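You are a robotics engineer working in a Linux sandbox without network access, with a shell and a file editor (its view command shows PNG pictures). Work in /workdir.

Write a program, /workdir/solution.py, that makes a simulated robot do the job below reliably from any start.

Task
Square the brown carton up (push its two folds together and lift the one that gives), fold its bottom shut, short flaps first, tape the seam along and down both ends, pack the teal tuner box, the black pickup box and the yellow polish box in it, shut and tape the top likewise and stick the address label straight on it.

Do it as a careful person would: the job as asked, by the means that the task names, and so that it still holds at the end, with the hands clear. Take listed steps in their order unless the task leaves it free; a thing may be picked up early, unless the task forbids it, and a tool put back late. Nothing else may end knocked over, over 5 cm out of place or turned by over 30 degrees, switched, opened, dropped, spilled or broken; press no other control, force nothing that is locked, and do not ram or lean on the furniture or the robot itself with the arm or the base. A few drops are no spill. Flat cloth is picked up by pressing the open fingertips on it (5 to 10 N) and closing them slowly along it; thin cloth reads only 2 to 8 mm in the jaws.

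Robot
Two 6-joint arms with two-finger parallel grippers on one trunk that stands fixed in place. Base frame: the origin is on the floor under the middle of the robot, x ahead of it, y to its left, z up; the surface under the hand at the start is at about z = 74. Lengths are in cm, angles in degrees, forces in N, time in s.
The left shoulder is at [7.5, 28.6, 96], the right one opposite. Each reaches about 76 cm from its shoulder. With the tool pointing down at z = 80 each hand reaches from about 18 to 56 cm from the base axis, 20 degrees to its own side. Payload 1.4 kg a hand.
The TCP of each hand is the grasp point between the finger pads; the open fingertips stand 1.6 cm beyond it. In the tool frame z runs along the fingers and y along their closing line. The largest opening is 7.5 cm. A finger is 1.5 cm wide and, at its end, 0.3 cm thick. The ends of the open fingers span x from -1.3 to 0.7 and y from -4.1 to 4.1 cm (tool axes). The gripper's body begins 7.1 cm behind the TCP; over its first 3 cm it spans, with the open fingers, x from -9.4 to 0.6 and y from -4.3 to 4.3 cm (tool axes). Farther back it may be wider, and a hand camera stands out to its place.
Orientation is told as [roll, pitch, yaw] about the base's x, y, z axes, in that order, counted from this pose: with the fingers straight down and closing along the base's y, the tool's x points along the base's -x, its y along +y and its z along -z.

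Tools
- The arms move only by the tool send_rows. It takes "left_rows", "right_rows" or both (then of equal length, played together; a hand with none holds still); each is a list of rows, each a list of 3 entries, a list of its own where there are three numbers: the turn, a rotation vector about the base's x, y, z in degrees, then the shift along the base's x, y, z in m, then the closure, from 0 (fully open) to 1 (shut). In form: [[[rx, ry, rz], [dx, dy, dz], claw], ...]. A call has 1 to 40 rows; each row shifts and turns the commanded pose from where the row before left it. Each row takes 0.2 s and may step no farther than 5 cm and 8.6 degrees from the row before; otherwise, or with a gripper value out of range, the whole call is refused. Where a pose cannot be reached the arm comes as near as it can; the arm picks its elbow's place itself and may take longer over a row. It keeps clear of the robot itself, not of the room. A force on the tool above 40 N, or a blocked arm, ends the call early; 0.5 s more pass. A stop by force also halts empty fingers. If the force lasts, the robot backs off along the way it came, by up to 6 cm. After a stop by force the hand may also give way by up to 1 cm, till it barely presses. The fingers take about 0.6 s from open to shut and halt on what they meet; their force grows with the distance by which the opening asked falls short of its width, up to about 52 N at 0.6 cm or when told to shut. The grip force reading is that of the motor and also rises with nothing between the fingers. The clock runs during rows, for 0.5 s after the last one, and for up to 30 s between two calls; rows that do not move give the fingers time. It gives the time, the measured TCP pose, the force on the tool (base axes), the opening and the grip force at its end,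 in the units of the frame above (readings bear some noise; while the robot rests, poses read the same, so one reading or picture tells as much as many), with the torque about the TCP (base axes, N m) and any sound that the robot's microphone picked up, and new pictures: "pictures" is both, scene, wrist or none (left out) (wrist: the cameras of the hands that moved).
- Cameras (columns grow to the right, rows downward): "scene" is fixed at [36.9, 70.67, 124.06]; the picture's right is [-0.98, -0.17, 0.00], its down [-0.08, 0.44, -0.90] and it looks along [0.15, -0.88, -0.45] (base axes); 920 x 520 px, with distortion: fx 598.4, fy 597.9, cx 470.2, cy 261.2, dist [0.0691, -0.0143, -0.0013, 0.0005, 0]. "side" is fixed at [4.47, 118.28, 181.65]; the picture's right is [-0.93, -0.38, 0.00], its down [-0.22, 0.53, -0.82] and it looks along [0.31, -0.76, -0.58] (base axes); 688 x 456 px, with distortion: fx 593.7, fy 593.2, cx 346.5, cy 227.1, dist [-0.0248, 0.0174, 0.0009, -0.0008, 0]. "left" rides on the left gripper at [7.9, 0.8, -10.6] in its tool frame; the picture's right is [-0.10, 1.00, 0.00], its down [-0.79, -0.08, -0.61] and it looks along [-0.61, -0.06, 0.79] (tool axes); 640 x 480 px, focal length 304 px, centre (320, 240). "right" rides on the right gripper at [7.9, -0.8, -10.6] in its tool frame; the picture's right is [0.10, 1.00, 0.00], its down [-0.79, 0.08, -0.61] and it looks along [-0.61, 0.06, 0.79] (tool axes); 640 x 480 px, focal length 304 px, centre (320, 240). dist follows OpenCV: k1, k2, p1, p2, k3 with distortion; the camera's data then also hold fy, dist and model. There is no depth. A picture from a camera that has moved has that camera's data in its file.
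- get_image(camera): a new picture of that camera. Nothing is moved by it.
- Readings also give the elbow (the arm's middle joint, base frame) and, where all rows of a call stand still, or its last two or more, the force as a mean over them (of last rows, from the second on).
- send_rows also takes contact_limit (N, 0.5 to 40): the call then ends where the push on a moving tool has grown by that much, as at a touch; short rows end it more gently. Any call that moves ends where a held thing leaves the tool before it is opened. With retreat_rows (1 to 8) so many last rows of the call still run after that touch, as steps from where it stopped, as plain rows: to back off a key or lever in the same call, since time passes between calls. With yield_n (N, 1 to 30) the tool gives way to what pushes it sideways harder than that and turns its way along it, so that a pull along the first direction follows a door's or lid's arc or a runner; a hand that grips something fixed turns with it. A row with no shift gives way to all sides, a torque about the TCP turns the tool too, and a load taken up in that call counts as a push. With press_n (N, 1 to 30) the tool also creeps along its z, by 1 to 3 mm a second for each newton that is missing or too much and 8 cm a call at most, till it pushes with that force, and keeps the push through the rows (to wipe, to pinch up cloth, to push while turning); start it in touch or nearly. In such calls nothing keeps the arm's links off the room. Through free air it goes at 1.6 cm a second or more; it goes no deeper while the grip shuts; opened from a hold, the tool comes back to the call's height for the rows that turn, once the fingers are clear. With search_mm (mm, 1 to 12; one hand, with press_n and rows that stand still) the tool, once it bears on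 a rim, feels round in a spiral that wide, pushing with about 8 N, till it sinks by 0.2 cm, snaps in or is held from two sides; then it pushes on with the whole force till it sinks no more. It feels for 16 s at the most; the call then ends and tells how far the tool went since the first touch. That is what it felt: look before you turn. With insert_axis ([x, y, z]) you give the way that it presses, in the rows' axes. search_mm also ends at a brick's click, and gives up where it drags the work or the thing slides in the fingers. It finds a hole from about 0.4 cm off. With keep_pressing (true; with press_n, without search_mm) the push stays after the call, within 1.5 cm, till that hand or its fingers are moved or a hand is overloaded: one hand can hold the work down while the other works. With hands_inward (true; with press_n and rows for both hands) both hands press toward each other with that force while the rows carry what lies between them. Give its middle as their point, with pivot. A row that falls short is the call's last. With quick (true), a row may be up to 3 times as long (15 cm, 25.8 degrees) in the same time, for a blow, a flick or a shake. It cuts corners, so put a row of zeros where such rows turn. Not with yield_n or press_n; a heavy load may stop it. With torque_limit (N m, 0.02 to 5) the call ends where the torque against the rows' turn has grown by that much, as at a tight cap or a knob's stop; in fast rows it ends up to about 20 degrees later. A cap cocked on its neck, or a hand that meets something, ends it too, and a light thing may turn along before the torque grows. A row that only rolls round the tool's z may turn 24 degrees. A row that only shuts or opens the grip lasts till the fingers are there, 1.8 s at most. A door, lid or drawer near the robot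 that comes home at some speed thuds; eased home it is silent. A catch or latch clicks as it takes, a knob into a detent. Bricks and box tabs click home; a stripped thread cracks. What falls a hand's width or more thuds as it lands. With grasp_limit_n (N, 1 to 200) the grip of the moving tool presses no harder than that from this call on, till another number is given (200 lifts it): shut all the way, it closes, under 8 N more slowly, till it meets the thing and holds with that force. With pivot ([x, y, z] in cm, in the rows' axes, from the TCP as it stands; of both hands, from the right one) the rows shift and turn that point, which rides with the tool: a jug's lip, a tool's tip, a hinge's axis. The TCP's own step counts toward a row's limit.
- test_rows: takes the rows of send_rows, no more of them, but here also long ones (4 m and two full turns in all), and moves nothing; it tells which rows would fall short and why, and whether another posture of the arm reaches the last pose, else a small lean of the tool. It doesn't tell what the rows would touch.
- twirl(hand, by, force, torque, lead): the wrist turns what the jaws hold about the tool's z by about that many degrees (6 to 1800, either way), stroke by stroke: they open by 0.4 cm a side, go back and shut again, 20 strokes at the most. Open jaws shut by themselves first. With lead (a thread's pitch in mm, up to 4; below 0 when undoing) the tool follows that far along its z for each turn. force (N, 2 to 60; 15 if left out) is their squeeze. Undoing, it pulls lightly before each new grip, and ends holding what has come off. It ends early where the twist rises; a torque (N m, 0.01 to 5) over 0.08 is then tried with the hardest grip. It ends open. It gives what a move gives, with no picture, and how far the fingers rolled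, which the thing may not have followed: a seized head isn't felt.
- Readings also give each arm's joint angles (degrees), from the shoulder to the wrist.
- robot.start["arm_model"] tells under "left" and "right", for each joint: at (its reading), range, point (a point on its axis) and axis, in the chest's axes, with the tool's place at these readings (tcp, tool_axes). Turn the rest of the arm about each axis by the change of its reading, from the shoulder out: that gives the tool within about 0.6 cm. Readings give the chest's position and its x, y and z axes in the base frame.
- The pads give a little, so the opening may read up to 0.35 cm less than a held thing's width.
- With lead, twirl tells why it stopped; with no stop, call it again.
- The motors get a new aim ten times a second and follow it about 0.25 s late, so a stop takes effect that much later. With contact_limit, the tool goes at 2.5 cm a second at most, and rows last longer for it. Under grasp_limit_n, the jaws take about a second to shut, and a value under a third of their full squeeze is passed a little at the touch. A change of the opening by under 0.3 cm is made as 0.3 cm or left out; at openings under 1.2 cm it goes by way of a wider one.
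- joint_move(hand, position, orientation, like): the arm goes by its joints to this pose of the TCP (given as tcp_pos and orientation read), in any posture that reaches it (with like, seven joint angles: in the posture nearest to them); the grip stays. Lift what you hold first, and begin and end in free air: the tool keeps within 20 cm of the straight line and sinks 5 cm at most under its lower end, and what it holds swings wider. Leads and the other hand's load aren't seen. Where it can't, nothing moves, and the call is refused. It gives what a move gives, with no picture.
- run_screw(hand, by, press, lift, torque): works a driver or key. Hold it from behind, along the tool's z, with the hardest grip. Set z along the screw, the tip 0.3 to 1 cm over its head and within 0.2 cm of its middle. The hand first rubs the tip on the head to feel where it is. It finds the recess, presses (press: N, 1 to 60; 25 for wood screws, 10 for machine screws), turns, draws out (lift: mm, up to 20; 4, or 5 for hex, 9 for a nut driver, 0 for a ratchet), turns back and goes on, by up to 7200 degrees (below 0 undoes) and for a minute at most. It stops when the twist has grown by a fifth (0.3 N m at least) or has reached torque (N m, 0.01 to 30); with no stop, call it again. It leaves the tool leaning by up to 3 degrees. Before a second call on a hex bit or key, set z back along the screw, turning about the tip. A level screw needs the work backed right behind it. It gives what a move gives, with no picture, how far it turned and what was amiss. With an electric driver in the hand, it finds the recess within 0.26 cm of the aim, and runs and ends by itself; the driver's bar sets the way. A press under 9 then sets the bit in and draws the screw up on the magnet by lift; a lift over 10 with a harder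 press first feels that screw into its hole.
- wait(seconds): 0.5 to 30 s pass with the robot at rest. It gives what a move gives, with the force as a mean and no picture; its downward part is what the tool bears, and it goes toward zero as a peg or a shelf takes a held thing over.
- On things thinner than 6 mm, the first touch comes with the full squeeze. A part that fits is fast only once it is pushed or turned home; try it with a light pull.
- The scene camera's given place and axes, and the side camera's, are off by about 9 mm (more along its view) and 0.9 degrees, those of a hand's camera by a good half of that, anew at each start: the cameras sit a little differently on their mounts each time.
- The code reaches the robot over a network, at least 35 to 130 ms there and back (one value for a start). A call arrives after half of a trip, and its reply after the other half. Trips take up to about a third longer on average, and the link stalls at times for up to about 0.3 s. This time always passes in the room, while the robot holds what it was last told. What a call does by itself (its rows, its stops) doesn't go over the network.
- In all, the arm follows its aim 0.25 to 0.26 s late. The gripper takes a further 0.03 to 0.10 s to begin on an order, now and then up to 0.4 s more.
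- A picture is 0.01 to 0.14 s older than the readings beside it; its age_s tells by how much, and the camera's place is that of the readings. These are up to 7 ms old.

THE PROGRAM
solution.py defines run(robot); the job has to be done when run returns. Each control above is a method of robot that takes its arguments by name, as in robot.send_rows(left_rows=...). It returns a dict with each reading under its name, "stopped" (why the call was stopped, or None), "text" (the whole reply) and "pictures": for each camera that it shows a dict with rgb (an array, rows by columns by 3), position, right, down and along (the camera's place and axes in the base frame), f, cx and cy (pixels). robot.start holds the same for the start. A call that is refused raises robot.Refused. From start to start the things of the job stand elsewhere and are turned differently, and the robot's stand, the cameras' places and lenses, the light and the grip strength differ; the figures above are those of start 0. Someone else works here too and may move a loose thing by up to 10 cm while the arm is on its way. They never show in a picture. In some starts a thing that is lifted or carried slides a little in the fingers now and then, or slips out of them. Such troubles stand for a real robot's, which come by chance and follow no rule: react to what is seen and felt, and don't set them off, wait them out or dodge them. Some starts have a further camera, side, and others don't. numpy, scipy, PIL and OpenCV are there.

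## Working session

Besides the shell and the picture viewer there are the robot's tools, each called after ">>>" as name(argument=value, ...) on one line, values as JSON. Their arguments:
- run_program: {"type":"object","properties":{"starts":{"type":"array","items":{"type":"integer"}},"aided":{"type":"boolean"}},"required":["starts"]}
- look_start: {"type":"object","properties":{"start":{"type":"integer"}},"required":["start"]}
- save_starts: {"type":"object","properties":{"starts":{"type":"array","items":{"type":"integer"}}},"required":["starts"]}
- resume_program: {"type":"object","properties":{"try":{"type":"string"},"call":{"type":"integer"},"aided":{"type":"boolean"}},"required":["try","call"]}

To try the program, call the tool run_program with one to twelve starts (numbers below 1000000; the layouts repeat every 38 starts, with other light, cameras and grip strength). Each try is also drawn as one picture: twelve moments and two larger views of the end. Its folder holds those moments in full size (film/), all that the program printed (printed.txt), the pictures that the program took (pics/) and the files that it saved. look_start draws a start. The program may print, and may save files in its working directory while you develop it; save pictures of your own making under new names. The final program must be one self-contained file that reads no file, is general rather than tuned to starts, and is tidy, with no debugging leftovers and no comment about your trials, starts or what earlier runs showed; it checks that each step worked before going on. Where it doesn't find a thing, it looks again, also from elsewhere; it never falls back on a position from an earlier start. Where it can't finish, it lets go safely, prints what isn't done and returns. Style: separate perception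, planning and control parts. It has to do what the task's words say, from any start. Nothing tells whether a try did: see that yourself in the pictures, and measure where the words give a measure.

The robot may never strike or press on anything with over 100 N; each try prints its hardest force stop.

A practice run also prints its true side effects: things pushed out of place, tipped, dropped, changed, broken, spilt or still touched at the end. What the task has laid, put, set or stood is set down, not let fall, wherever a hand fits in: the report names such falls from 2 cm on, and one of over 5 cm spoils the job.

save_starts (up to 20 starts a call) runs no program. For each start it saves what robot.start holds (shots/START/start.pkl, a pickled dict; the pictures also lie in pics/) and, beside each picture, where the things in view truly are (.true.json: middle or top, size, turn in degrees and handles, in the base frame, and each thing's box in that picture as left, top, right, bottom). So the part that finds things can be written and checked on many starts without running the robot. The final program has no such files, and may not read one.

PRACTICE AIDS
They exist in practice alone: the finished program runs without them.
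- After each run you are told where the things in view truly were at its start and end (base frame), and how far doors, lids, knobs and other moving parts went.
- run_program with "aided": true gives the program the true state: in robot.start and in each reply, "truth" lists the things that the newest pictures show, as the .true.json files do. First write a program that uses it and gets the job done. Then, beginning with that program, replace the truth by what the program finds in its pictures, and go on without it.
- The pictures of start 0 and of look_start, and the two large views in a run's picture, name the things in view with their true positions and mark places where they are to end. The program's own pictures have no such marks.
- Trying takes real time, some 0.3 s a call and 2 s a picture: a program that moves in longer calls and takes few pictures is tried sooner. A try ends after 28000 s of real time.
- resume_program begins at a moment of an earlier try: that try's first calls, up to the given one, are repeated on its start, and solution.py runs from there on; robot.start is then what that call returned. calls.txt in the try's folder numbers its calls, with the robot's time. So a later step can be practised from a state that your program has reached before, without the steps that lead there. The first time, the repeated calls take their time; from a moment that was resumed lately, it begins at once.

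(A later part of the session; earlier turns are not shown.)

```bash
cd /workdir; cat src/h9_job.py src/x_dev.py exp/e41.py exp/all.py; cat q.sh lg.sh m.sh ed.py b.sh
```

```text
# ---------------------------------------------------------------- the job

class Job:
    def __init__(self, robot):
        self.eyes = Eyes(Arms(robot, Room()))
        self.arms, self.room = self.eyes.arms, self.eyes.room
        self.squaring, self.carrying, self.folding = Squaring(self.eyes), Carrying(self.eyes), Folding(self.eyes)
        self.taping, self.packing, self.labelling = Taping(self.eyes), Packing(self.eyes), Labelling(self.eyes)
        self.bench = self.lying = self.gun_home = self.aside = None

    def look_round(self):
        self.eyes.survey()
        self.bench, self.gun_home = plan_work_place(self.room, self.eyes.table), self.eyes.places[GUN]

    def square_up(self):
        self.lying = self.squaring.true_up(self.squaring.square())

    def stand_up(self):
        for _ in range(3):
            if self.carrying.stand_up(self.lying, self.bench):
                return self.carrying.shift(self.bench)
            self.lying = self.squaring.true_up(self.lying)
        raise Trouble("the hands do not get hold of it")

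    def fold(self):
        self.aside = self.folding.shut()

    def tape(self):
        self.taping.pick_up()
        self.taping.tape(self.aside)
        self.taping.lay_down()
        self.eyes.standing(SHUT, shears=[0])

    def turn_over(self):
        self.carrying.turn_over(self.bench)
        self.carrying.shift(self.bench)

    def pack(self):
        self.arms.travel("left", REST["left"])
        for name in BOXES:
            self.packing.pack(name)
        self.eyes.standing(shears=[0])

    def label(self):
        self.arms.travel("left", REST["left"])
        style, spot = self.labelling.peel()
        self.labelling.lay(style, spot)
        self.labelling.press(spot)

    def tidy_up(self):
        self.taping.swing([self.gun_home])
        for hand in SIDE:
            self.arms.travel(hand, REST[hand])


# ---- development helpers (not part of the final program)
import time, pickle, os, traceback
np.set_printoptions(precision=1, suppress=True, linewidth=200)
_LOG = open("log.txt", "w")
def log(*a):
    print(*[round(float(x), 2) if isinstance(x, (float, np.floating)) else x for x in a], file=_LOG, flush=True)
_KINDS = {c.__name__: c for c in (Pose, Block, Drum, Aim, ArmModel, Carton)}
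def plain(o):
    if type(o).__name__ in _KINDS: return {"__k": type(o).__name__, **{k: plain(v) for k, v in vars(o).items()}}
    if isinstance(o, dict): return {k: plain(v) for k, v in o.items()}
    if isinstance(o, (list, tuple)): return type(o)(plain(v) for v in o)
    return o
def unplain(o):
    if isinstance(o, dict) and "__k" in o:
        r = object.__new__(_KINDS[o["__k"]]); vars(r).update({k: unplain(v) for k, v in o.items() if k != "__k"}); return r
    if isinstance(o, dict): return {k: unplain(v) for k, v in o.items()}
    if isinstance(o, (list, tuple)): return type(o)(unplain(v) for v in o)
    return o
def _data(o): return {k: plain(v) for k, v in vars(o).items() if k not in ("robot", "room", "arms", "eyes", "reply", "random", "views") and not isinstance(v, Skill) and not callable(v) or isinstance(v, Pose)}
def _parts(job): return dict(job=job, arms=job.arms, room=job.room, eyes=job.eyes, **{k: v for k, v in vars(job).items() if isinstance(v, Skill)})
class Spy:
    def __init__(s, robot):
        s.robot, s.start, s.Refused, s.n, s.truth, s.arms, s.wall, s.offset = robot, robot.start, robot.Refused, 0, {}, None, None, np.zeros(3)
        s.take(robot.start); s.dump = open("replies.pkl", "wb"); s.shots = open("shots.pkl", "wb"); s.pics = 0
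    def take(s, r):
        for t in r.get("truth", []) or []:
            s.truth[t["name"]] = dict(t, n=s.n)
            if t["name"].endswith("wall"): s.axis = np.array(t["axis"]); s.wall = round(180 - t["now"], 1) if "back" in t["name"] else t["now"]
    def get_image(s, **k):
        r = s.robot.get_image(**k); s.n += 1; s.take(r); return r
    def wait(s, **k):
        s.n += 1; return s.robot.wait(**k)
    def send_rows(s, **k):
        r = s.robot.send_rows(**k); s.n += 1; s.take(r)
        pickle.dump((s.n, {a: b for a, b in r.items() if a != "pictures"}, dict(s.truth)), s.dump); s.dump.flush()
        line = f"#{s.n} t{r['t']:.0f}"
        for h in SIDE:
            if h + "_rows" in k:
                P = s.arms.models[h].tool(np.delete(np.array(r[h + "_joint angles"], float), 2))
                line += f" {h[0]} {P(FINGERTIP)} F{np.linalg.norm(r[h + '_force']):.0f} g{r[h + '_finger_gap']}"
        extra = [l[:160] for l in r["text"].split("\n") if l and not l.startswith(("t:", "left_", "right_", "chest", "left joints", "right joints", "truth", "stops so far"))]
        log(line, "w", s.wall, r["stopped"] or "", *extra)
        return r
    def carton(s):
        c = s.truth["brown carton"]; ey = -unit(s.axis); ex = turn(Z, c["yaw"]) @ X; ex = unit(ex - ey * (ex @ ey)); ez = np.cross(ex, ey)
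        w = math.radians(s.wall)
        return Pose(np.array(c["centre"]) + s.offset + ez * (0.17 + 8 * math.sin(w)) + ex * 8 * math.cos(w), np.column_stack([ex, -ez, ey]))
    def state(s, cam="scene"):
        if cam: s.get_image(camera=cam)
        T = s.truth
        if "brown carton" not in T or s.wall is None: return
        K = s.carton(); now = lambda end: [round(T.get(f"brown carton {w} {end} flap", {}).get("now", -99)) for w in ("left", "right", "front", "back")]
        log("   TRUE", K.p, round(K.yaw % 180, 1), "up", round(math.degrees(math.acos(np.clip(K.R[2, 2], -1, 1)))), "wall", s.wall, "B", now("bottom"), "T", now("top"))
def watch(cls, name, after=None, before=None):
    f = getattr(cls, name)
    def g(self, *a, **k):
        if before: before(self, *a, **k)
        r = f(self, *a, **k)
        if after: after(self, r, *a, **k)
        return r
    setattr(cls, name, g)
def watch_fn(name, after):
    f = globals()[name]
    def g(*a, **k):
        t = time.process_time(); r = f(*a, **k); after(r, time.process_time() - t, *a, **k); return r
    globals()[name] = g
TRUE_NAMES = {CARTON: ("brown carton", 0, 360), GUN: ("red tape gun", 0, 360), LABEL: ("address label", 90, 360), **{n: (n, 0, 180) for n in BOXES}}
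def rig(robot, resume=None):
    spy = Spy(robot); job = Job(spy); spy.arms = job.arms
    if resume:
        state = pickle.load(open("/workdir/runs/" + resume + ".pkl", "rb")); spy.n, spy.offset = state["n"], state["offset"]; spy.truth = {**state["truth"], **spy.truth}
        for k, o in _parts(job).items(): vars(o).update(unplain(state.get(k, {})))
    def shot(arms, v, *a, **k):
        pickle.dump(dict(n=spy.n, hand=v.hand, readings=v.readings, gap=v.gap, balls=v.balls, f=v.f, centre=v.centre, errors=arms.models[v.hand].errors,
                         jpg=cv2.imencode(".png", v.rgb)[1] if spy.n < 0 else None, truth=dict(spy.truth), offset=spy.offset), spy.shots); spy.shots.flush()
    watch(Arms, "look", shot)
    def noted(eyes, r, name, pose):
        tn, dy, per = TRUE_NAMES[name]; t = spy.truth.get(tn)
        if t: log("   note", name, pose.p[:2], round(pose.yaw), "err", (pose.p - t["centre"] - spy.offset)[:2], round(wrap(pose.yaw - t["yaw"] - dy, per), 1))
    watch(Eyes, "note", noted)
    def surveyed(eyes, r):
        d = [eyes.places[n].p - spy.truth[t[0]]["centre"] for n, t in TRUE_NAMES.items() if t[0] in spy.truth]
        if d: spy.offset = np.median(d, axis=0) * (1, 1, 0)
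        log("   offset", spy.offset, "table", eyes.table.corners()[0, :2], [np.round(m.errors[:6], 1) for m in eyes.arms.models.values()])
    watch(Eyes, "survey", surveyed)
    watch_fn("find_leaflet", lambda r, t, views, table: pickle.dump((dict(leaflet=(r.p, r.R), table=table.corners()[0, :2]), spy.truth), open("world.pkl", "wb")))
    def fitted(r, t, build, guess, views, *a):
        K = r[0] @ build(r[1]).pose; log("   SEEN", K.p, round(K.yaw % 180, 1), "shear", r[1], "agree", r[2], "views", len(views), "cpu", t); spy.state(None)
    watch_fn("fit_carton", fitted)
    watch(Fit, "agreement", lambda fit, r, pose: spy.n > 70 and len(fit.shape.spots) and log("   agree", np.round(np.array(r) * 100)))
    return spy, job
def play(spy, job, steps):
    for step in steps.split():
        pickle.dump(dict({k: _data(o) for k, o in _parts(job).items()}, n=spy.n, offset=spy.offset, truth=spy.truth), open(f"{step}.pkl", "wb"))
        log("==", step, "from call", spy.n, "cpu", round(time.process_time()))
        try: getattr(job, step.rstrip("2"))()
        except Trouble as e:
            log("!! TROUBLE", e, [f"{f.name}:{f.lineno}" for f in traceback.extract_tb(e.__traceback__)[1:]]); print("trouble in", step, e); spy.state(); return False
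        except Exception:
            log(traceback.format_exc()); raise
    pickle.dump(dict({k: _data(o) for k, o in _parts(job).items()}, n=spy.n, offset=spy.offset, truth=spy.truth), open("end.pkl", "wb"))
    log("== end from call", spy.n, "cpu", round(time.process_time())); print("all done"); return True
ALL = "look_round square_up stand_up fold tape turn_over pack fold2 tape2 label tidy_up"
def hooks(spy, job):
    watch(Squaring, "spread", lambda s, r: (log("   spread", r), spy.state()))
    watch_fn("plan_carry", lambda r, t, room, f, a, b, c: log("   carry", a.p[:2], round(a.yaw), "->", r[1].p[:2], round(r[1].yaw), "goal", b.p[:2], round(b.yaw), "cpu", t))
    watch_fn("plan_swing", lambda r, t, *a: log("   swing", r[1](ROLL)[:2], round(r[1].yaw), "cpu", t))
    watch_fn("plan_clamp", lambda r, t, room, lines: log("   facing", *[np.round(10 * unit(a[3].push) @ a[3].pose.R) for a in r.values()]))
    watch_fn("plan_work_place", lambda r, t, *a: log("   bench", r.p[:2], round(r.yaw), "cpu", t))
    for name in ("short_flaps", "far_flap", "long_flaps", "hold_down"):
        watch(Folding, name, lambda s, r, *a, name=name: (log("   after", name, *[s.arms.miss(h) for h in SIDE]), spy.state()))
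    watch(Taping, "stroke", lambda s, r, aims: log("   stroke miss", s.eyes.carton.pose.R.T @ s.arms.miss("left")))
    watch(Packing, "put_in", lambda s, r, name, aims: name in spy.truth and log("   in carton", name, s.eyes.carton.pose.inv()(spy.truth[name]["centre"] + spy.offset), spy.truth[name].get("tilt")))
    def label(s, r, *a):
        spy.get_image(camera="scene"); t = spy.truth.get("address label"); K = s.eyes.carton.pose
        if t: log("   label", K.inv()(t["centre"] + spy.offset), wrap(t["yaw"] + 90 - K.yaw, 180), t.get("tilt"))
    for name in ("peel", "lay", "press"): watch(Labelling, name, label)
def run(robot):
    spy, job = rig(robot); hooks(spy, job); play(spy, job, ALL)
#!/bin/bash
# q.sh RUN [FROM] : logs of all starts of a run without the move lines
for d in /workdir/runs/$1_start*; do echo "--- ${d##*start}"; sed -n "/${2:-== square_up}/,/${3:-XXXX}/p" $d/log.txt | grep -v "^#" | grep -v "${X:-zzzz}" | sed 's/  */ /g; s/\[ /[/g; s/\. / /g; s/\.\]/]/g' | cut -c1-${W:-150}; done
#!/bin/bash
# lg.sh RUN START FROM [TO] : part of a log, compact
sed -n "/$3/,/${4:-XXXX}/p" /workdir/runs/$1_start$2/log.txt | sed 's/  */ /g; s/\[ /[/g; s/\. / /g; s/\.\]/]/g' | cut -c1-${W:-150}
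#!/bin/bash
# mock on two cores: m.sh [layouts...]
cd /workdir; export OMP_NUM_THREADS=1
if [ $# = 0 ]; then A=h0; B=h1; else A=""; B=""; k=0; for i in "$@"; do if [ $((k%2)) = 0 ]; then A="$A $i"; else B="$B $i"; fi; k=$((k+1)); done; fi
M=a python3 mock.py $A > /tmp/a.txt 2>&1 &
if [ -n "$B" ]; then M=b python3 mock.py $B > /tmp/b.txt 2>&1; else : > /tmp/b.txt; fi; wait
cat /tmp/a.txt /tmp/b.txt | grep -v "^trouble in\|^all done" | sed 's/all done//; s/trouble in \([a-z_0-9]*\) .*/\1/' | tr -d '"' | sed -z 's/\n    robot time/ t/g' | cut -c1-260
def sub(path, old, new, n=1):
    path = '/workdir/src/' + path + '.py' if '/' not in path and '.' not in path else path
    s = open(path).read(); assert s.count(old) >= 1, (path, old[:80]); open(path, 'w').write(s.replace(old, new) if n == 0 else s.replace(old, new, n))
def between(path, a, b, new):
    path = '/workdir/src/' + path + '.py'
    s = open(path).read(); i = s.index(a); j = s.index(b, i) if b else len(s); open(path, 'w').write(s[:i] + new + s[j:])
def app(path, new): open('/workdir/src/' + path + '.py', 'a').write(new)
#!/bin/bash
cd /workdir; ./build.sh src/a_kin.py src/b_body.py src/c_calib.py src/c_view.py src/d_things.py src/e_fit.py src/e_things.py src/f_plan.py src/f2_*.py src/g_ctl.py src/g_eyes.py src/h[0-9]_*.py src/x_dev.py "$@"
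```

```bash
cd /workdir; W=170 ./lg.sh 071 6 "== stand_up" | head -40; W=170 ./lg.sh 071 14 "== stand_up" | head -34;  W=170 ./lg.sh 070 3 "== stand_up" "== fold" | head -30
```

```text
== stand_up from call 69 cpu 18
 facing [6 -6 6] [3 5 8]
 carry [46.7 0 ] 94 -> [41 2] 38 goal [41 2] 38 cpu 0.72
#70 t131 l [42.2 14.8 81.7] F1 g0.0 w 84.0 
#71 t134 r [44.5 -14.8 81.7] F2 g0.0 w 84.0 
#72 t136 l [42.4 12.4 81.7] F3 g0.0 r [44.2 -12.5 81.7] F1 g0.0 w 82.9 
#73 t138 l [42.1 10.7 82.7] F4 g0.0 r [43.9 -11.7 81.8] F5 g0.0 w 65.5 
#74 t140 l [42.1 14.8 81.8] F5 g0.0 r [44.3 -14.8 81.6] F2 g0.0 w 64.5 
#75 t145 l [41.3 11.4 100.7] F1 g0.0 w 64.5 
#77 t149 r [41.2 -11.3 100.8] F3 g0.0 w 64.5 
 SEEN [46.6 -0.2 81.6] 93.5 shear 24 agree 0.27 views 2 cpu 1.02
 TRUE [46.6 -0.2 81.6] 93.4 up 90 wall 64.5 B [0, 0, 1, 0] T [1, 0, 1, -1]
#79 t152 r [46 -7.5 94.3] F1 g7.5 w 64.5 
#80 t157 r [44.3 4 87.2] F8 g7.49 w 47.7 right hand out of reach, approached as far as the arm can: row 19 (row 19: the arm would meet the other arm; short by 0.9 cm and 
#81 t157 r [44.3 4 87.2] F6 g7.5 w 47.7 right hand out of reach, approached as far as the arm can: row 1 (row 1: the arm would meet the other arm; short by 0.8 cm and 1.0
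#82 t159 l [40.9 14.6 100.7] F1 g0.0 w 47.7 
#84 t161 r [41 -8 100.6] F4 g7.5 w 51.0 
 SEEN [44.2 4.7 82.3] 88.8 shear 0 agree 0.06 views 2 cpu 1.41
 TRUE [45.8 10.7 80.6] 88.9 up 90 wall 51.0 B [0, 0, 1, 0] T [1, 0, 1, -1]
#86 t164 l [32.3 7.4 106.4] F2 g0.0 w 51.0 
#88 t166 r [32.3 -1.1 106.1] F2 g7.5 w 51.0 
 SEEN [45.8 10.8 80.6] 89.5 shear 38 agree 0.2 views 4 cpu 7.12
 TRUE [45.8 10.7 80.6] 88.9 up 90 wall 51.0 B [0, 0, 1, 0] T [1, 0, 1, -1]
!! TROUBLE the right hand has no room to work ['stand_up:2238', 'true_up:1894', 'plan_bending:1106', 'choose:984']
 TRUE [45.8 10.7 80.6] 88.9 up 90 wall 51.0 B [0, 0, 1, 0] T [1, 0, 1, -1]
== stand_up from call 71 cpu 21
 facing [7 0 7] [4 6 7]
 carry [39.7 -2.8] 58 -> [40.7 1 ] 42 goal [41 2] 38 cpu 1.94
#72 t138 l [44.8 11.5 81.2] F1 g0.0 w 85.2 
#73 t144 r [29.2 -13.4 81.2] F2 g0.0 w 85.2 
#74 t145 l [43.4 9.5 81.2] F3 g0.0 r [30.3 -11.4 81.1] F2 g0.0 w 85.2 
#75 t146 l [43.5 9.7 81.5] F3 g0.0 r [30.1 -11.5 81.1] F3 g0.0 w 85.2 
#76 t148 l [42.7 9.2 81.9] F8 g0.0 r [30.5 -10.8 81.3] F10 g0.0 w 83.7 
#77 t150 l [42.3 9.1 91.5] F5 g0.0 r [31 -10.9 91 ] F4 g0.0 w 72.7 
#78 t153 l [45.3 9.1 95 ] F3 g0.0 r [32.1 -8.5 94.6] F3 g0.0 w 65.1 
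#79 t155 l [48.4 11.6 94.3] F6 g0.0 r [29 -11.4 93.2] F2 g0.0 w 73.2 
#80 t157 l [33.4 9.5 100.1] F2 g0.0 w 73.2 
#82 t160 r [33.5 -14.9 99.6] F3 g0.0 w 73.2 
 SEEN [37.4 2.1 82.1] 79.9 shear 15 agree 0.2 views 2 cpu 1.44
 TRUE [37.5 2.3 82 ] 80.3 up 90 wall 73.2 B [0, 0, 0, 0] T [0, 0, 1, 0]
#84 t164 r [36.8 -6.4 94.6] F3 g7.49 w 73.2 
#85 t168 r [38.7 5.2 88.1] F4 g7.49 w 125.3 right hand out of reach, approached as far as the arm can: row 18 (row 18: the arm would meet the other arm; short by 0.8 cm a
#86 t169 r [38.7 5.2 88.1] F4 g7.49 w 125.3 right hand out of reach, approached as far as the arm can: row 1 (row 1: the arm would meet the other arm; short by 0.7 cm and
#87 t170 l [31.5 16.5 99.9] F2 g0.0 w 125.3 
#89 t173 r [30.9 -5.9 100.9] F3 g7.49 w 85.2 
 SEEN [37.2 3.1 82.2] 80.1 shear 12 agree 0.09 views 2 cpu 1.18
 TRUE [36.9 1.8 82.3] 80.8 up 90 wall 85.2 B [0, 0, 0, 0] T [0, 0, 1, 0]
#91 t176 r [35.9 -6.5 94.1] F5 g7.49 w 85.2 
#92 t182 r [37.7 6.9 85.9] F37 g7.37 w 135.1 
#93 t188 r [35.6 -7.2 95 ] F3 g7.49 w 85.9 
#94 t189 l [31.3 17.1 100 ] F2 g0.0 w 85.9 
#96 t191 r [30.9 -5.3 100.9] F2 g7.49 w 85.9 
 SEEN [37 1.4 82.3] 80.8 shear 0 agree 0.18 views 2 cpu 1.05
 TRUE [37 1.9 82.3] 81.4 up 90 wall 85.9 B [0, 0, 0, 0] T [0, 0, 1, 0]
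 facing [4 -7 6] [3 5 8]
 carry [37 1.4] 81 -> [41 2] 38 goal [41 2] 38 cpu 0.85
#98 t197 l [36 16.4 81.9] F1 g0.0 w 85.9 
#99 t202 r [30.7 -13.4 81.4] F2 g0.0 w 85.9 
#100 t203 l [35.5 14.1 82 ] F3 g0.0 r [31.3 -10.9 81.2] F4 g0.0 w 85.9 
== stand_up from call 79 cpu 28
 carry [48.5 -6.3] 69 -> [42.5 2 ] 39 goal [42.5 2 ] 38 cpu 0.71
#80 t148 l [50.5 8.9 82.1] F2 g0.0 
#81 t153 r [40.1 -18.9 81.6] F2 g0.0 
#82 t154 l [49.7 6.7 82 ] F4 g0.0 r [40.9 -16.6 81.6] F3 g0.0 
#83 t156 l [49 5.8 82.2] F7 g0.0 r [41.1 -15.9 81.8] F7 g0.0 
#84 t163 l [51.8 9.4 92.1] F7 g0.0 r [33.6 -5 92 ] F9 g0.0 
#85 t166 l [54.1 11.4 91.9] F8 g0.0 r [31 -7.1 91.4] F3 g0.0 
#86 t169 l [36.6 14.4 105 ] F5 g0.0 
#88 t174 r [36.5 -10.4 104 ] F4 g0.0 
 SEEN [42.8 2.2 87.2] 37.9 shear 3 agree 0.2 views 2 cpu 1.17
 TRUE [42.8 2.3 87.1] 38.0 up 180 wall 86.4 B [0, 0, 1, 0] T [0, 0, 0, 1]
== fold from call 89 cpu 32
```

```bash
cd /workdir; cat dev.py | head -120; cat src/c_calib.py | head -80
```

```text
# offline helpers
import json, pickle, glob, os, sys
for _f in ('a_kin','b_body','c_calib','c_view','d_things','e_fit','e_things','f_plan','f2_asquare','f2_flaps','f2_gun','f2_clamp','f2_boxes','g_ctl','g_eyes'): exec(open(f'/workdir/src/{_f}.py').read())
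np.set_printoptions(precision=2, suppress=True, linewidth=200)
def load(path):
    d=json.load(open(path[:-4]+'.json')); d['rgb']=cv2.imread(path)[:,:,::-1].copy(); return d
def campose(d):
    M=np.array([d['right'],d['down'],d['along']],float).T
    return Pose(d['position'],Rotation.from_matrix(M).as_matrix())
def proj(d,pts,P=None):
    P=P or campose(d); c=P.inv()(np.asarray(pts,float))
    return np.stack([d['f']*c[...,0]/c[...,2]+d['cx'],d['f']*c[...,1]/c[...,2]+d['cy']],-1)
def truth(i):
    th={}
    for f in glob.glob(f'/workdir/shots/{i}/pics/*.true.json'):
        for t in json.load(open(f))['things']: th[t['name']]=t
    return th
def draw(im,uv,col=(255,0,0),closed=True):
    cv2.polylines(im,[np.round(np.asarray(uv)*16).astype(np.int32)],closed,col,1,cv2.LINE_AA,4)
def save(im,name='/workdir/pics/m.png'): cv2.imwrite(name,im[:,:,::-1])
def grid(ims,cols,w=None):
    if w: ims=[cv2.resize(i,(w,int(i.shape[0]*w/i.shape[1])),interpolation=cv2.INTER_AREA) for i in ims]
    h=max(i.shape[0] for i in ims); ww=max(i.shape[1] for i in ims); rows=(len(ims)+cols-1)//cols
    M=np.zeros((rows*h,cols*ww,3),np.uint8)
    for k,i in enumerate(ims): M[(k//cols)*h:(k//cols)*h+i.shape[0],(k%cols)*ww:(k%cols)*ww+i.shape[1]]=i
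    return M
CAL35 = {"left": [1.13, 0.67, -0.4, -1.34, -0.39, 0.25, -0.31, -0.08, -0.2, 0.37, 0.11, 0.01, -0.06, -0.95], "right": [-0.48, 0.64, 0.02, 1.0, 1.12, -4.56, 0.05, 0.21, 0.12, 0.08, 0.16, -0.14, -0.4, -1.23]}
def replies(run):
    f=open(f'/workdir/runs/{run}/replies.pkl','rb'); out=[]
    while True:
        try: out.append(pickle.load(f))
        except EOFError: return out
def projd(d,pts):
    c=campose(d).inv()(np.asarray(pts,float))
    return cv2.projectPoints(c,np.zeros(3),np.zeros(3),np.array([[d['f'],0,d['cx']],[0,d.get('fy',d['f']),d['cy']],[0,0,1]]),np.array(d.get('dist',[0]*5),float))[0][:,0]
def why(room, hand, aim, other=None, load=None, touched=(), ignore=(), lim=2):
    if joint_margin(hand, aim.pose) < -50: return 'far'
    p = aim.posture(hand, load); pts, rad = p.outline[:, :3], p.outline[:, 3]
    g = {f'{n}'[:6]+str(k): (b.distances(pts) - rad) for n, bs in list(room.blocks.items()) + [('t',touched)] if n not in ignore for k, b in enumerate(bs)}
    g = {n: (round(float(d.min()), 1), int(d.argmin())) for n, d in g.items() if d.min() < lim}
    if joint_margin(hand, aim.pose)<5*lim: g['q']=p.q.round().astype(int).tolist()
    if ball_gap(p.front, p.upper_arm) - 1.5<lim: g['own']=round(ball_gap(p.front, p.upper_arm) - 1.5, 1)
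    if other and ball_gap(p.bulk, other.bulk)<lim: g['other']=round(ball_gap(p.bulk, other.bulk), 1)
    return g
def true_carton(T):
    c = T["brown carton"]; w = [t for n, t in T.items() if n.endswith("wall")]
    w = T.get("brown carton left wall") or w[0]
    ey = -unit(w["axis"]); ang = 180 - w["now"] if "back" in w["name"] else w["now"]
    ex = turn(Z, c["yaw"]) @ X; ex = unit(ex - ey * (ex @ ey)); ez = np.cross(ex, ey); a = math.radians(ang)
    return Pose(np.array(c["centre"]) + ez * (0.17 + 8 * math.sin(a)) + ex * 8 * math.cos(a), np.column_stack([ex, -ez, ey]))
def tool_of(r, h): return ArmModel(h, CAL35[h]).tool(np.delete(np.array(r[h + "_joint angles"], float), 2))
STARTS69=(1,3,8,12,14,21,23,28,29,33,34,37)
def survey(run):
    data,T=pickle.load(open(f'/workdir/runs/{run}/survey.pkl','rb')); fs=sorted(glob.glob(f'/workdir/runs/{run}/pics/*.png'))
    fs=[f for f in fs if not os.path.basename(f).startswith('000') and f.endswith(('left.png','right.png'))][:len(data)]
    return [View(h,dict(rgb=cv2.imread(f)[:,:,::-1],f=ff,cx=c[0]+.5,cy=c[1]+.5),q,7.5,ArmModel(h),(),31) for (h,q,ff,c),f in zip(data,fs)],T

def calibrated(s,run='069'):
    V,T=survey(f'{run}_start{s}'); e,poses,pts=pickle.load(open(f'/workdir/runs/{run}_start{s}/cal.pkl','rb'))
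    for v,(p,R) in zip(V,poses): v.pose=Pose(p,R); v.mask(ArmModel(v.hand,e[v.hand]))
    return V,T,{h:ArmModel(h,e[h]) for h in e},pts

def overlay(v,shape,pose,zoom=None,size=400,screens=()):
    r,sp=shape.shown(v,pose,screens); P=v.project(pose(shape.rims[r])); ok=v.sees(pose(shape.rims[r]))
    Q=P[ok] if ok.sum()>3 else P; c=np.clip((Q.min(0)+Q.max(0))/2,0,(640,480)); half=min(320,(Q.max(0)-Q.min(0)).max()/2+12); k=size/2/half
    im=np.where(v.free[...,None]>0,v.rgb,v.rgb//2+np.uint8([0,0,90]))
    im=cv2.warpAffine(im,np.array([[k,0,size/2-k*c[0]],[0,k,size/2-k*c[1]]]),(size,size),flags=cv2.INTER_CUBIC)
    for p in (P-c)*k+size/2: cv2.circle(im,tuple(np.rint(np.clip(p,-999,9999)*4).astype(int).tolist()),4,(0,255,0),-1,cv2.LINE_AA,2)
    return im

def ortho(V,P,xr,yr,res=0.1,stat=np.nanmedian):
    xs,ys=np.meshgrid(np.arange(*xr,res),np.arange(yr[1],yr[0],-res)); G=P(np.stack([xs,ys,xs*0],-1)); st=[]
    for v in V:
        uv=v.project(G).astype(np.float32); ok=cv2.remap(v.free,uv[...,0],uv[...,1],0)>0; im=cv2.remap(v.rgb,uv[...,0],uv[...,1],1).astype(np.float32); im[~ok]=np.nan; st.append(im)
    import warnings; warnings.simplefilter('ignore')
    return np.nan_to_num(stat(st,0)).astype(np.uint8)
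def gridl(im,xr,yr,res,step=2):
    for x in range(int(np.ceil(xr[0]/step))*step,int(xr[1]),step):
        u=int((x-xr[0])/res); im[:6,u]=255; cv2.putText(im,str(x),(u-6,18),0,.35,(255,255,255))
    for y in range(int(np.ceil(yr[0]/step))*step,int(yr[1]),step):
        u=int((yr[1]-y)/res)-1; im[u,:6]=255; cv2.putText(im,str(y),(8,u+3),0,.35,(255,255,255))
    return im
def layout(i):
    """true poses of a layout; table and leaflet from a survey where there is one"""
    T=truth(i)
    for run in sorted(glob.glob(f'/workdir/runs/*_start{i}/survey.pkl')): T={**pickle.load(open(run,'rb'))[1],**T}
    worlds=[pickle.load(open(p,'rb')) for p in sorted(glob.glob(f'/workdir/runs/*_start{i}/world.pkl'))[:1]]
    for F,t in worlds: T={**t,**T}
    f=lambda n,z,dy=0: Pose((*T[n]['centre'][:2],TABLE_Z+z),turn(Z,T[n]['yaw']+dy)) if n in T else None
    W={CARTON:f('brown carton',0),GUN:f('red tape gun',2.9),LABEL:f('address label',7.5,90),**{n:f(n,BOXES[n][2]/2) for n in BOXES}}
    p=f'/workdir/runs/069_start{i}/found.pkl'
    for F in [pickle.load(open(p,'rb'))] if os.path.exists(p) else [w[0] for w in worlds]: W['leaflet']=Pose(*F['leaflet']); W['table']=F['table']
    return W

def room_of(W):
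    room=Room()
    for n in THINGS: room.put(n,W[n])
    e=W.get('table',(W[GUN].p[0]-20,W[GUN].p[1]-77)); room.bound(Block(Pose((e[0]+50,e[1]+100,54)),(100,200,40)),W.get('leaflet',Pose((e[0]+41,e[1]+49,74))),W[GUN]); return room
FULL=[i for i in range(38) if all(layout(i)[n] is not None for n in THINGS)]
def state(run, step):
    G={}; exec(open('/workdir/src/x_dev.py').read().split('def _data')[0].replace('open("log.txt", "w")','None'), globals())
    return unplain(pickle.load(open(f'/workdir/runs/{run}/{step}.pkl','rb')))
def tools(run, step, n):
    M=state(run,step)['arms']['models']; r=[x for x in replies(run) if x[0]==n][0][1]
    return {h:M[h].tool(np.delete(np.array(r[h+'_joint angles'],float),2)) for h in SIDE}, r


# ---------------------------------------------------------------- perception: the arms' own errors

CAMERA_MOUNT = {"left": Pose((7.95, 0.78, -10.65), from_rotvec((-28.45, -31.34, 91.8))),
                "right": Pose((7.95, -0.78, -10.65), from_rotvec((-30.6, -27.7, 81.12)))}
BASE_LEAN = -0.9
GEAR_PLAY = vec(0.0, 0.11, 0.11, 0.11, 0.13, 0.0)
GEAR_GIVE = vec(0.0, 0.03, 0.03, 0.28, 0.22, 0.0)


def joint_axes(hand, q):
    """A point on each joint's axis, the axes and the tool pose."""
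    s = SIDE[hand]
    shoulder, elbow, wrist, centre, tool = arm_points(hand, q)
    heading = turn(Z, -s * q[0])
    swing = heading @ turn(Y, q[1] + q[2] + q[3])[:, 0]
    points = np.array([arm_base(hand), shoulder, elbow, wrist, centre, centre])
    return points, np.array([-s * Z, heading[:, 1], heading[:, 1], heading[:, 1], -s * swing, -s * tool.R[:, 2]]), tool


def joint_torques(hand, q, force, at):
    """Torques in N m that a force on the tool puts on the joints."""
    points, axes, _ = joint_axes(hand, q)
    return (np.cross(at - points, force) * axes).sum(axis=1) / 100


def weight_torques(hand, q):
    points, axes, tool = joint_axes(hand, q)
    masses = ((2, 1.4, (points[1] + points[2]) / 2), (3, 1.0, (points[2] + points[3]) / 2), (3, 0.45, points[3]),
              (4, 0.4, points[4]), (6, 0.7, tool(-3.5, 0, -9)))
    torques = np.zeros(6)
    for joints, mass, at in masses:
        lever = at - points[:joints]
        torques[:joints] += 0.0981 * mass * (lever[:, 0] * axes[:joints, 1] - lever[:, 1] * axes[:joints, 0])
    return torques


class ArmModel:
    """Links an arm's readings to where its tool and camera truly are."""

    SPREAD = vec(0.5, 0.5, 0.5, 2.5, 1.8, 3.0, 0.35, 0.35, 0.5, 0.4, 0.4, 0.4, 0.3, 0.4, 0.4, 0.4, 0.4)
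    USUAL_POSTURE = vec(25, 20, 100, 60, 90, 25)

    def __init__(self, hand, errors=None):
        """The errors are those of the six joints, the camera's place and turn, the base's lean and the tool's place."""
        self.hand = hand
        self.errors = np.zeros(len(self.SPREAD)) if errors is None else np.array(errors, float)
        nominal, usual = CAMERA_MOUNT[hand], self.USUAL_POSTURE
        self.mount = Pose(nominal.p + self.errors[6:9], from_rotvec(self.errors[9:12]) @ nominal.R)
        self.lean = Pose(R=turn(Y, self.errors[13] + BASE_LEAN) @ turn(X, self.errors[12]))
        self.lean = self.lean.shifted(forward(hand, usual).p - self.tool(usual).p + self.errors[14:])

    def joint_errors(self, q):
        torques = weight_torques(self.hand, q)
        return self.errors[:6] + GEAR_PLAY * np.tanh(torques / 0.05) + GEAR_GIVE * torques

    def tool(self, readings):
        return self.lean @ forward(self.hand, readings + self.joint_errors(readings))

    def camera(self, readings):
        return self.tool(readings) @ self.mount

    def readings(self, pose):
        q = inverse(self.hand, self.lean.inv() @ pose)
        return None if q is None else q - self.joint_errors(q)


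def match_features(views):
    """Corresponding points of all pairs of views: the views' numbers and the rays in the cameras' frames."""
    sift = cv2.SIFT_create(1500, contrastThreshold=0.012)
    rays, codes = [], []
    for view in views:
        spots, code = sift.detectAndCompute(cv2.cvtColor(view.rgb, cv2.COLOR_RGB2GRAY), view.free)
        code = np.ones((0, 128), np.float32) if code is None else code
        rays.append(view.local_rays(np.reshape([spot.pt for spot in spots], (-1, 2)) - 0.25))
        codes.append(np.sqrt(code / code.sum(axis=1, keepdims=True)))
    found = []
    for i, j in itertools.combinations(range(len(views)), 2):
        if min(len(codes[i]), len(codes[j])) < 20:
```

```bash
cd /workdir; cat src/f2_flaps.py src/h2_folding.py src/h3_taping.py src/f2_gun.py
```

```text
# ---------------------------------------------------------------- planning: folding the flaps

CREASE_TORQUE = (31.0, 46.0)
SPAN_OFFSET = 2.4
HOLD_FORCE = 19.0
FAR_FLAP_ANGLES = (0, 18, 35, 45, 56, 71)
PINCHED_UP_TO = 45


def crease_force(axis, angle, reach):
    return CREASE_TORQUE[axis] / reach * np.interp(angle, (0, 11, 60), (0, 1, 0.8))


def fold_options(carton, axis, side, stations, offsets, drag=0.0):
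    """Ways to fold a flap with the pad of the outer finger; stations are (angle, reach from the hinge, gap)."""
    upright = carton.flap(axis, side, 0)
    across, out = upright.R[:, 0], upright.R[:, 2]
    tilts = [(tilt, fade) for tilt in range(-48, 49, 12) for fade in (0, 0.004)[:1 + (abs(tilt) > 20)]]
    for offset, camera, (tilt, fade), lean, growth in itertools.product(offsets, (1, -1), tilts, (0, 12, 24, 36), (0, 0.15, 0.3)):
        aims = []
        for angle, reach, gap in stations:
            flap = carton.flap(axis, side, angle)
            axes = turn(across, lean + growth * angle) @ turn(out, tilt * (1 - fade * angle)) @ tool_axes(-Z, camera * across)
            outer = np.sign(axes[:, 1] @ out)
            corner = vec(-0.3 - np.sign(round(axes[2, 0], 3)), outer * (gap / 2 + 0.25 * (lean + (1 + growth) * angle > 90)), 1.6)
            push = -(flap.R[:, 2] + flap.R[:, 1] * drag * math.cos(math.radians(angle))) * crease_force(axis, angle, reach)
            place = flap(0, reach, CARD / 2) + carton.pose.R[:, 1 - axis] * offset
            aims.append(Aim.at(place, axes, corner, push, gap))
        beside = aims[0].away(out * (aims[0].gap / 2 - 0.5))
        yield lean / 60 + growth / 2 + abs(tilt) / 150 + abs(offset - offsets[0]) / 10, [beside.away(Z * 3.5), beside] + aims


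def span_aim(carton, angle, load=1.0):
    """The open left hand with one fingertip on the left short flap; at 90 degrees the other meets the right one."""
    flap = carton.flap(0, 1, angle)
    side = carton.pose.R[:, 1]
    axes = turn(carton.pose.R[:, 0], -28) @ tool_axes(-Z, side)
    corner = vec(0.7, FULL_GAP / 2, 1.6)
    reach = WALL_HALF[0] - FULL_GAP / 2
    return Aim.at(flap(SPAN_OFFSET, reach, CARD / 2), axes, corner, -flap.R[:, 2] * load * crease_force(0, angle, reach), FULL_GAP)


def pinch_options(carton):
    """Ways for the right hand to take the far long flap by its corner, turn it, and push it on with the jaws ajar."""
    seam = carton.pose.R[:, 0]
    for tilt in range(30, 81, 5):
        aims = []
        for angle in FAR_FLAP_ANGLES:
            flap, held = carton.flap(1, -1, angle), carton.flap(1, -1, min(angle, PINCHED_UP_TO))
            axes = turn(held.R[:, 2], tilt) @ tool_axes(-held.R[:, 1], -seam)
            if angle <= PINCHED_UP_TO:
                aims.append(Aim.at(flap(0, 6.6, 0) - seam * 9.4, axes, vec(-0.3, 0, 0.3), -Z * max(0, angle - 20) / 3.5, 0.0))
            else:
                pad = vec(0.7, np.sign(axes[:, 1] @ held.R[:, 2]) * 1.3, 1.6)
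                aims.append(Aim.at(flap(0, 5.4, CARD / 2) - seam * 8.5, axes, pad, -Z * 13, 2.6))
        around = aims[0].changed(gap=3.0)
        yield abs(tilt - 55) / 100, [around.away(-around.pose.R[:, 2] * 4.5), around] + aims


def fin_options(carton):
    """Ways for the shut right hand to press both long flaps down with the edge of its fin, laid across the seam,
    and later to press beside the seam."""
    tip = vec(-1.3, 0, 1.6)
    stations = ((4.2, 9.0, 0), (4.2, 6.3, 1), (3.8, 4.0, 6), (3.4, 1.8, 11), (2.6, 0.0, HOLD_FORCE),
                (2.6, 1.5, 0), (-5.0, 1.5, 0), (-5.0, 0.0, HOLD_FORCE - 2))
    for along, swing, roll in itertools.product((1, 4, 7), (95, 80, 65, 50), (0, -15, -30)):
        axes = carton.pose.R @ turn(Z, swing) @ turn(Y, 2 - roll / 6) @ turn(X, roll) @ tool_axes(X - Z, X + Z)
        aims = [Aim.at(carton.pose(along, across, SHUT_HEIGHT + height), axes, tip, -Z * force, 0.0) for across, height, force in stations]
        yield abs(swing - 85) / 60 + abs(roll) / 40 + abs(along - 3) / 12, aims


def plan_short_flaps(room, carton):
    """The aims with which the left and the right hand fold the short flaps in."""
    stations = {"left": [(angle, 6.4, 4.0) for angle in (0, 20, 40, 60, 75, 75, 75)],
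                "right": [(0, 6.6, 3.8), (20, 6.6, 3.8), (40, 6.6, 3.8), (60, 6.4, 3.8), (78, 6.1, 3.8), (90, 5.3, 1.5), (102, 4.6, 1.5)]}
    touched = {hand: [carton.blocks(max(20, angle)) for angle, _, _ in some[:1] * 2 + some] for hand, some in stations.items()}
    left = room.choose("left", fold_options(carton, 0, 1, stations["left"], [2.5]), ignore=[CARTON], touched=touched["left"])
    others = [aim.posture("left") for aim in left[:-1] + [span_aim(carton, 92)]]
    right = room.choose("right", fold_options(carton, 0, -1, stations["right"], [2.5, 1.5, 3.5]), others, ignore=[CARTON], touched=touched["right"])
    return left, right


def plan_far_flap(room, carton, left):
    """The right hand's aims at the far long flap: near it, about it, and at each of its angles."""
    touched = [carton.blocks(92, (-4, angle))[:-1] for angle in (0, 0) + FAR_FLAP_ANGLES]
    return room.choose("right", pinch_options(carton), left, ignore=[CARTON], touched=touched, least=0.3)


def plan_near_flap(room, carton, right):
    """The left hand's aims that push the near long flap down while the right hand holds the far one."""
    stations = [(angle, reach, 4.5) for angle, reach in ((0, 6.9), (12, 7.0), (24, 7.0), (38, 7.0), (56, 6.8), (74, 6.5), (91, 6.2))]
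    touched = [carton.blocks(92, (max(20, angle), PINCHED_UP_TO)) for angle, _, _ in stations[:1] * 2 + stations]
    return room.choose("left", fold_options(carton, 1, 1, stations, [-3, -1]), right, ignore=[CARTON], touched=touched)


# ---------------------------------------------------------------- control: folding the flaps

FULL_GRIP = 200.0
SHUT = (90, 90)


class Folding(Skill):
    """Folds the four flaps of the carton's upper end in and holds them down."""

    def shut(self):
        """Leaves the right hand pressing across the seam; returns its aims for moving beside it."""
        self.short_flaps()
        self.long_flaps(self.far_flap())
        return self.hold_down()

    def short_flaps(self):
        """The open left hand is left holding them, with a fingertip on each."""
        arms, carton = self.arms, self.eyes.carton
        left, right = plan_short_flaps(self.room, carton)
        arms.travel("left", left[0])
        arms.travel("right", right[0])
        arms.move({"left": left[1], "right": right[1]})
        arms.settle(*SIDE)
        arms.move({"left": left[2:], "right": right[2:]}, 1.0)
        arms.move({"left": [left[5].away(0), left[4].away(0), left[3].away(Z), span_aim(carton, 28, 0)]}, 1.2)
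        arms.settle("left")
        arms.move({"left": [span_aim(carton, *station) for station in ((45, 0.2), (60, 0.5), (76, 0.9), (93, 1.0))]}, 1.0)
        seam = carton.pose.R[:, 0]
        arms.move({"left": arms.aim["left"].changed(push=-Z * 6, point=vec(0.7, 0, 1.6)),
                   "right": [right[7].away(shift) for shift in (0, Z * 2 - seam * 2, Z * 9 - seam * 6)]}, 1.5)

    def far_flap(self):
        """Bends the far long flap over the short ones; the right hand keeps hold of it. Returns that hand's aims."""
        arms, carton = self.arms, self.eyes.standing((90, 0), hands=["right"])
        far = plan_far_flap(self.room, carton, arms.posture("left"))
        arms.travel("right", far[0])
        arms.move({"right": far[1]}, 1.2)
        arms.settle("right")
        arms.grip("right", 0.0, grasp_limit_n=FULL_GRIP)
        arms.move({"right": far[3:6] + [far[5].changed(gap=far[6].gap)] + far[6:]}, 1.0)
        arms.withdraw("left", 12)
        arms.move({"right": [far[6].away(0), far[5].changed(gap=far[6].gap), far[5]]}, 1.0)
        return far

    def long_flaps(self, far):
        """Bends the near long flap down, while the right hand braces the carton by the far one; both stay half shut."""
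        arms, carton = self.arms, self.eyes.standing((85, (0, PINCHED_UP_TO)), hands=["left"])
        near = plan_near_flap(self.room, carton, arms.posture("right"))
        arms.travel("left", near[0])
        arms.move({"left": near[1]}, 1.2)
        arms.settle("left")
        yielding = [far[5]] * 6 + [far[5].toward(far[4], 0.5)]
        against = [aim.changed(push=aim.push - other.push * vec(0.9, 0.9, 0)) for aim, other in zip(yielding, near[2:])]
        arms.move({"left": near[2:], "right": against}, 0.8)
        arms.move({"left": [aim.away(0) for aim in near[7:4:-1]] + [near[5].away(Z * 4 + carton.pose.R[:, 1] * 2)]}, 1.5)
        arms.move({"right": far[4].changed(gap=3.0).away(0)}, rest=1)
        arms.withdraw("right", 5)

    def hold_down(self):
        arms, carton = self.arms, self.eyes.standing((85, 40))
        arms.travel("left", REST["left"])
        aims = plan_hold(self.room, carton)
        arms.travel("right", aims[0])
        arms.settle("right")
        arms.move({"right": aims[1:5]}, 0.8)
        self.eyes.expect(carton, SHUT_HEIGHT)
        return aims[5:]


# ---------------------------------------------------------------- control: the tape gun

HANDLE_GAP = (1.4, 2.6)


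class Taping(Skill):
    """Works the tape gun with the left hand."""

    def grasp(self, over, around):
        """Shuts the jaws on the handle, unless the gun no longer lies where it did. Returns whether they hold it."""
        arms = self.arms
        arms.travel("left", over)
        if not self.eyes.stays(GUN, "left"):
            return False
        arms.move({"left": around}, 1.5)
        arms.settle("left")
        arms.grip("left", 0.0, grasp_limit_n=FULL_GRIP)
        if not self.holds():
            self.let_go(around, over)
        return self.holds()

    def holds(self):
        return HANDLE_GAP[0] < self.arms.gap("left") < HANDLE_GAP[1]

    def let_go(self, around, over):
        self.arms.move({"left": around}, rest=2)
        self.arms.move({"left": over}, 1.5)

    def swing(self, goals):
        """Drags the lying gun to one of some poses. Returns whether it did."""
        aims, goal = plan_swing(self.room, self.eyes.places[GUN], goals, self.arms.posture("right"))
        if not self.grasp(*aims[:2]):
            return False
        self.arms.move({"left": aims[3:-2]}, 1.5)
        self.let_go(*aims[-2:])
        self.eyes.note(GUN, goal)
        self.eyes.refresh(GUN, "left")
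        return True

    def pick_up(self):
        """Turns the gun on the table till it can be taken as taping needs it, and lifts it."""
        arms, eyes = self.arms, self.eyes
        for _ in range(7):
            parks = plan_parks(self.room, eyes.table)
            if taking_ease(self.room, eyes.places[GUN]) < min(0.8, taking_ease(self.room, parks[0]) - 0.7):
                self.swing(parks)
            elif self.grasp(*taking_aims(eyes.places[GUN])):
                eyes.forget(GUN)
                arms.load["left"], arms.weight["left"] = gun_load(TAPING_GRASP), (GUN_WEIGHT, TAPING_GRASP.inv()(GUN_MIDDLE))
                arms.move({"left": arms.aim["left"].away(Z * 7)}, 1.2)
                return
        raise Trouble("the hand does not get hold of the tape gun")

    def lay_down(self):
        arms, parks = self.arms, plan_parks(self.room, self.eyes.table)
        over, around = taking_aims(parks[0])
        arms.travel("left", over.changed(gap=0.0))
        arms.settle("left")
        arms.move({"left": around.changed(gap=0.0, push=-Z * 3)}, 0.8)
        arms.load["left"], arms.weight["left"] = None, (0.0, FINGERTIP)
        self.let_go(around, over)
        self.eyes.note(GUN, parks[0])
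        self.eyes.refresh(GUN, "left")

    def stroke(self, aims):
        self.arms.move({"left": aims}, 0.7)

    def tape(self, aside):
        """Tapes the seam while the right hand holds the flaps down; aside are its aims for making way."""
        arms, strokes = self.arms, taping_strokes(self.eyes.carton)
        arms.travel("left", strokes["near"][0])
        arms.move({"left": strokes["near"][1]}, 1.0)
        arms.settle("left")
        for name in ("start", "up", "over"):
            self.stroke(strokes[name])
        arms.move({"right": aside}, 1.0)
        for name in ("along", "down", "cut"):
            self.stroke(strokes[name])
        arms.move({"right": aside[1]}, 1.5)


# ---------------------------------------------------------------- planning: the tape gun

def handle_grasp(along, pitch, camera):
    """The tool's pose in the gun's frame, with the hand's camera toward the nose (1) or the handle's end (-1)."""
    return Pose((along, HANDLE_Y, -0.5), tool_axes(turn(Y, -pitch) @ -Z, X * camera))


TAPE_FORCE = 8.0
TAPING_GRASP = handle_grasp(-6.0, 0, 1)
PARKS = [Pose((x, y, TABLE_Z + GUN_WIDTH / 2), turn(Z, heading)) @ Pose(-ROLL)
         for x, y, heading in itertools.product(range(32, 41, 2), range(22, 33, 2), (25, 32, 39, 46, 53))]


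def gun_load(grasp):
    return placed(GUN_BALLS, grasp.inv())


def swing_poses(start, goal, count=6):
    """Poses of the lying gun on the way from one pose to another, turning about its roll."""
    hub = Pose(ROLL)
    return [(start @ hub).toward(goal @ hub, k / (count - 1)) @ hub.inv() for k in range(count)]


def swing_options(poses):
    for along, pitch in itertools.product((-7.5, -9.0, -10.5), (20, 10, 0, -10, -20, -30)):
        aims = [Aim(pose @ handle_grasp(along, pitch, -1), gap=0.0) for pose in poses]
        first, last = aims[0].changed(gap=6.0), aims[-1].changed(gap=6.0)
        yield abs(pitch) / 40 + abs(along + 9) / 10, [first.away(Z * 6), first] + aims + [last, last.away(Z * 6)]


def plan_swing(room, start, goals, other):
    """The left hand's aims that drag the lying gun to the first of some poses that it can be brought to."""
    for goal in goals:
        poses = swing_poses(start, goal)
        if min(room.space(pose(GUN_BALLS[:, :3]), [GUN]) for pose in poses[1:]) < 2.3:
            continue
        touched = [[block.on(pose) for block in GUN_BLOCKS[:2]] for pose in poses[:1] * 2 + poses + poses[-1:] * 2]
        aims = room.rank("left", swing_options(poses), other, ignore=(GUN, "table"), touched=touched, least=0.4, enough=2.0)[1]
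        if aims:
            return aims, goal
    raise Trouble("there is no room to turn the tape gun")


def taking_aims(gun):
    around = Aim(gun @ TAPING_GRASP, gap=6.0)
    return [around.away(Z * 6), around]


def taking_ease(room, gun):
    return min(room.ease("left", aim, ignore=(GUN, "table")) for aim in taking_aims(gun))


def park_worth(room, table, gun):
    """How well the gun lies on the table, clear of other things, and to hand for taping."""
    place = min(room.space(gun(GUN_BALLS[:, :3]), [GUN]) - 2.1, -table.distances(gun(GUN_MIDDLE) - Z * 10) - 1.5)
    return place if place < 0 else min(place, taking_ease(room, gun))


def plan_parks(room, table):
    """The poses in which the gun may lie for the left hand to take it up for taping, the best first."""
    return sorted(PARKS, key=lambda gun: np.linalg.norm(gun(ROLL)[:2] - (36, 28)) / 30 - park_worth(room, table, gun))[:12]


def gun_on(carton, along, height, handle):
    """The gun with its roller at a place over the seam and its handle raised by an angle from the way it goes."""
    nose = turn(Y, -handle) @ -X
    axes = carton.pose.R @ np.column_stack([nose, np.cross(Y, nose), Y])
    return Pose(carton.pose(along, 0, height) - axes @ ROLLER, axes)


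def roller_aim(carton, along, height, handle, ahead=0.0, up=0.0):
    """The left hand's aim that puts the roller at a place over the seam and presses it ahead and up."""
    return Aim(gun_on(carton, along, height, handle) @ TAPING_GRASP, carton.pose.R @ vec(ahead, 0, up), TAPING_GRASP.inv()(ROLLER), 0.0)


def taping_strokes(carton):
    """The aims of the strokes that lay the tape up the right wall, along the seam and down the left wall, and cut it."""
    end, top, press = WALL_HALF[0] + CARD / 2 + ROLLER_RADIUS, SHUT_HEIGHT + ROLLER_RADIUS, TAPE_FORCE
    strokes = {"near": [(-end - 3, 0.6, 88), (-end - 0.6, 0.6, 88)],
               "start": [(-end, 0.6, 88, press)],
               "up": [(-end, 0.2, 88, press), (-end, 4.4, 88, press)],
               "over": [(-end - 0.4, 4.4, 88), (-end - 0.4, top + 0.8, 88), (-10, top + 0.8, 88), (-10, top, 88, 0, -press - 2),
                        (-6.8, top, 86, 0, -press - 2)],
               "along": [(-1, top, 68, 0, -press - 1), (5, top, 52, 0, -press), (9.9, top, 42, 0, -press)],
               "down": [(9.9, top + 0.7, 42), (end + 0.7, top + 0.7, 38), (end + 0.6, 4.3, 36), (end, 4.3, 36, -press), (end, 0.3, 36, -press)],
               "cut": [(end, -0.7, 38, -4), (end, -0.7, 58, -4), (end + 3, -0.2, 52)]}
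    return {name: [roller_aim(carton, *station) for station in stations] for name, stations in strokes.items()}


def plan_hold(room, carton):
    """The right hand's aims that hold the flaps down, clear of the left hand's strokes with the gun."""
    strokes = taping_strokes(carton)
    if min(aim.margin("left") for aims in strokes.values() for aim in aims) < 3:
        raise Trouble("the carton stands where it cannot be taped")
    early, late = (Sweep([aim.posture("left", gun_load(TAPING_GRASP)) for name in names for aim in strokes[name]])
                   for names in (("near", "up", "over"), ("along", "down", "cut")))
    return room.choose("right", fin_options(carton), [None] * 4 + [early] * 3 + [late], ignore=[CARTON], least=0.0)


WORK_PLACES = ((41, 2, 38), (43.5, -1, 38), (41, -1, 38), (43.5, 2, 41), (41, 5, 39), (43.5, -4, 36), (38.5, 2, 43), (38.5, 5, 43))


def plan_work_place(room, table):
    """The level frame at which the carton is folded and taped: well on the table, with room to take the gun and for its strokes."""
    def worth(frame):
        cartons = [standing(frame, below) for below in (OPEN_HEIGHT, SHUT_HEIGHT)]
        aims = [aim for carton in cartons for stroke in taping_strokes(carton).values() for aim in stroke]
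        then = room.having(CARTON, [cartons[0].hull(SHUT_HEIGHT)])
        return min(min(room.clearance(aim.posture("left", gun_load(TAPING_GRASP)), ignore=(GUN, CARTON, "table")) for aim in aims),
                   room.space(outline(cartons[0].hull()), [CARTON]) - 1, -table.distances(frame.p - Z * 19) - 8.5,
                   max(park_worth(then, table, gun) for gun in PARKS) + 0.5, 2.0)

    return max((Pose((x, y, TABLE_Z), turn(Z, heading)) for x, y, heading in WORK_PLACES), key=worth)
```

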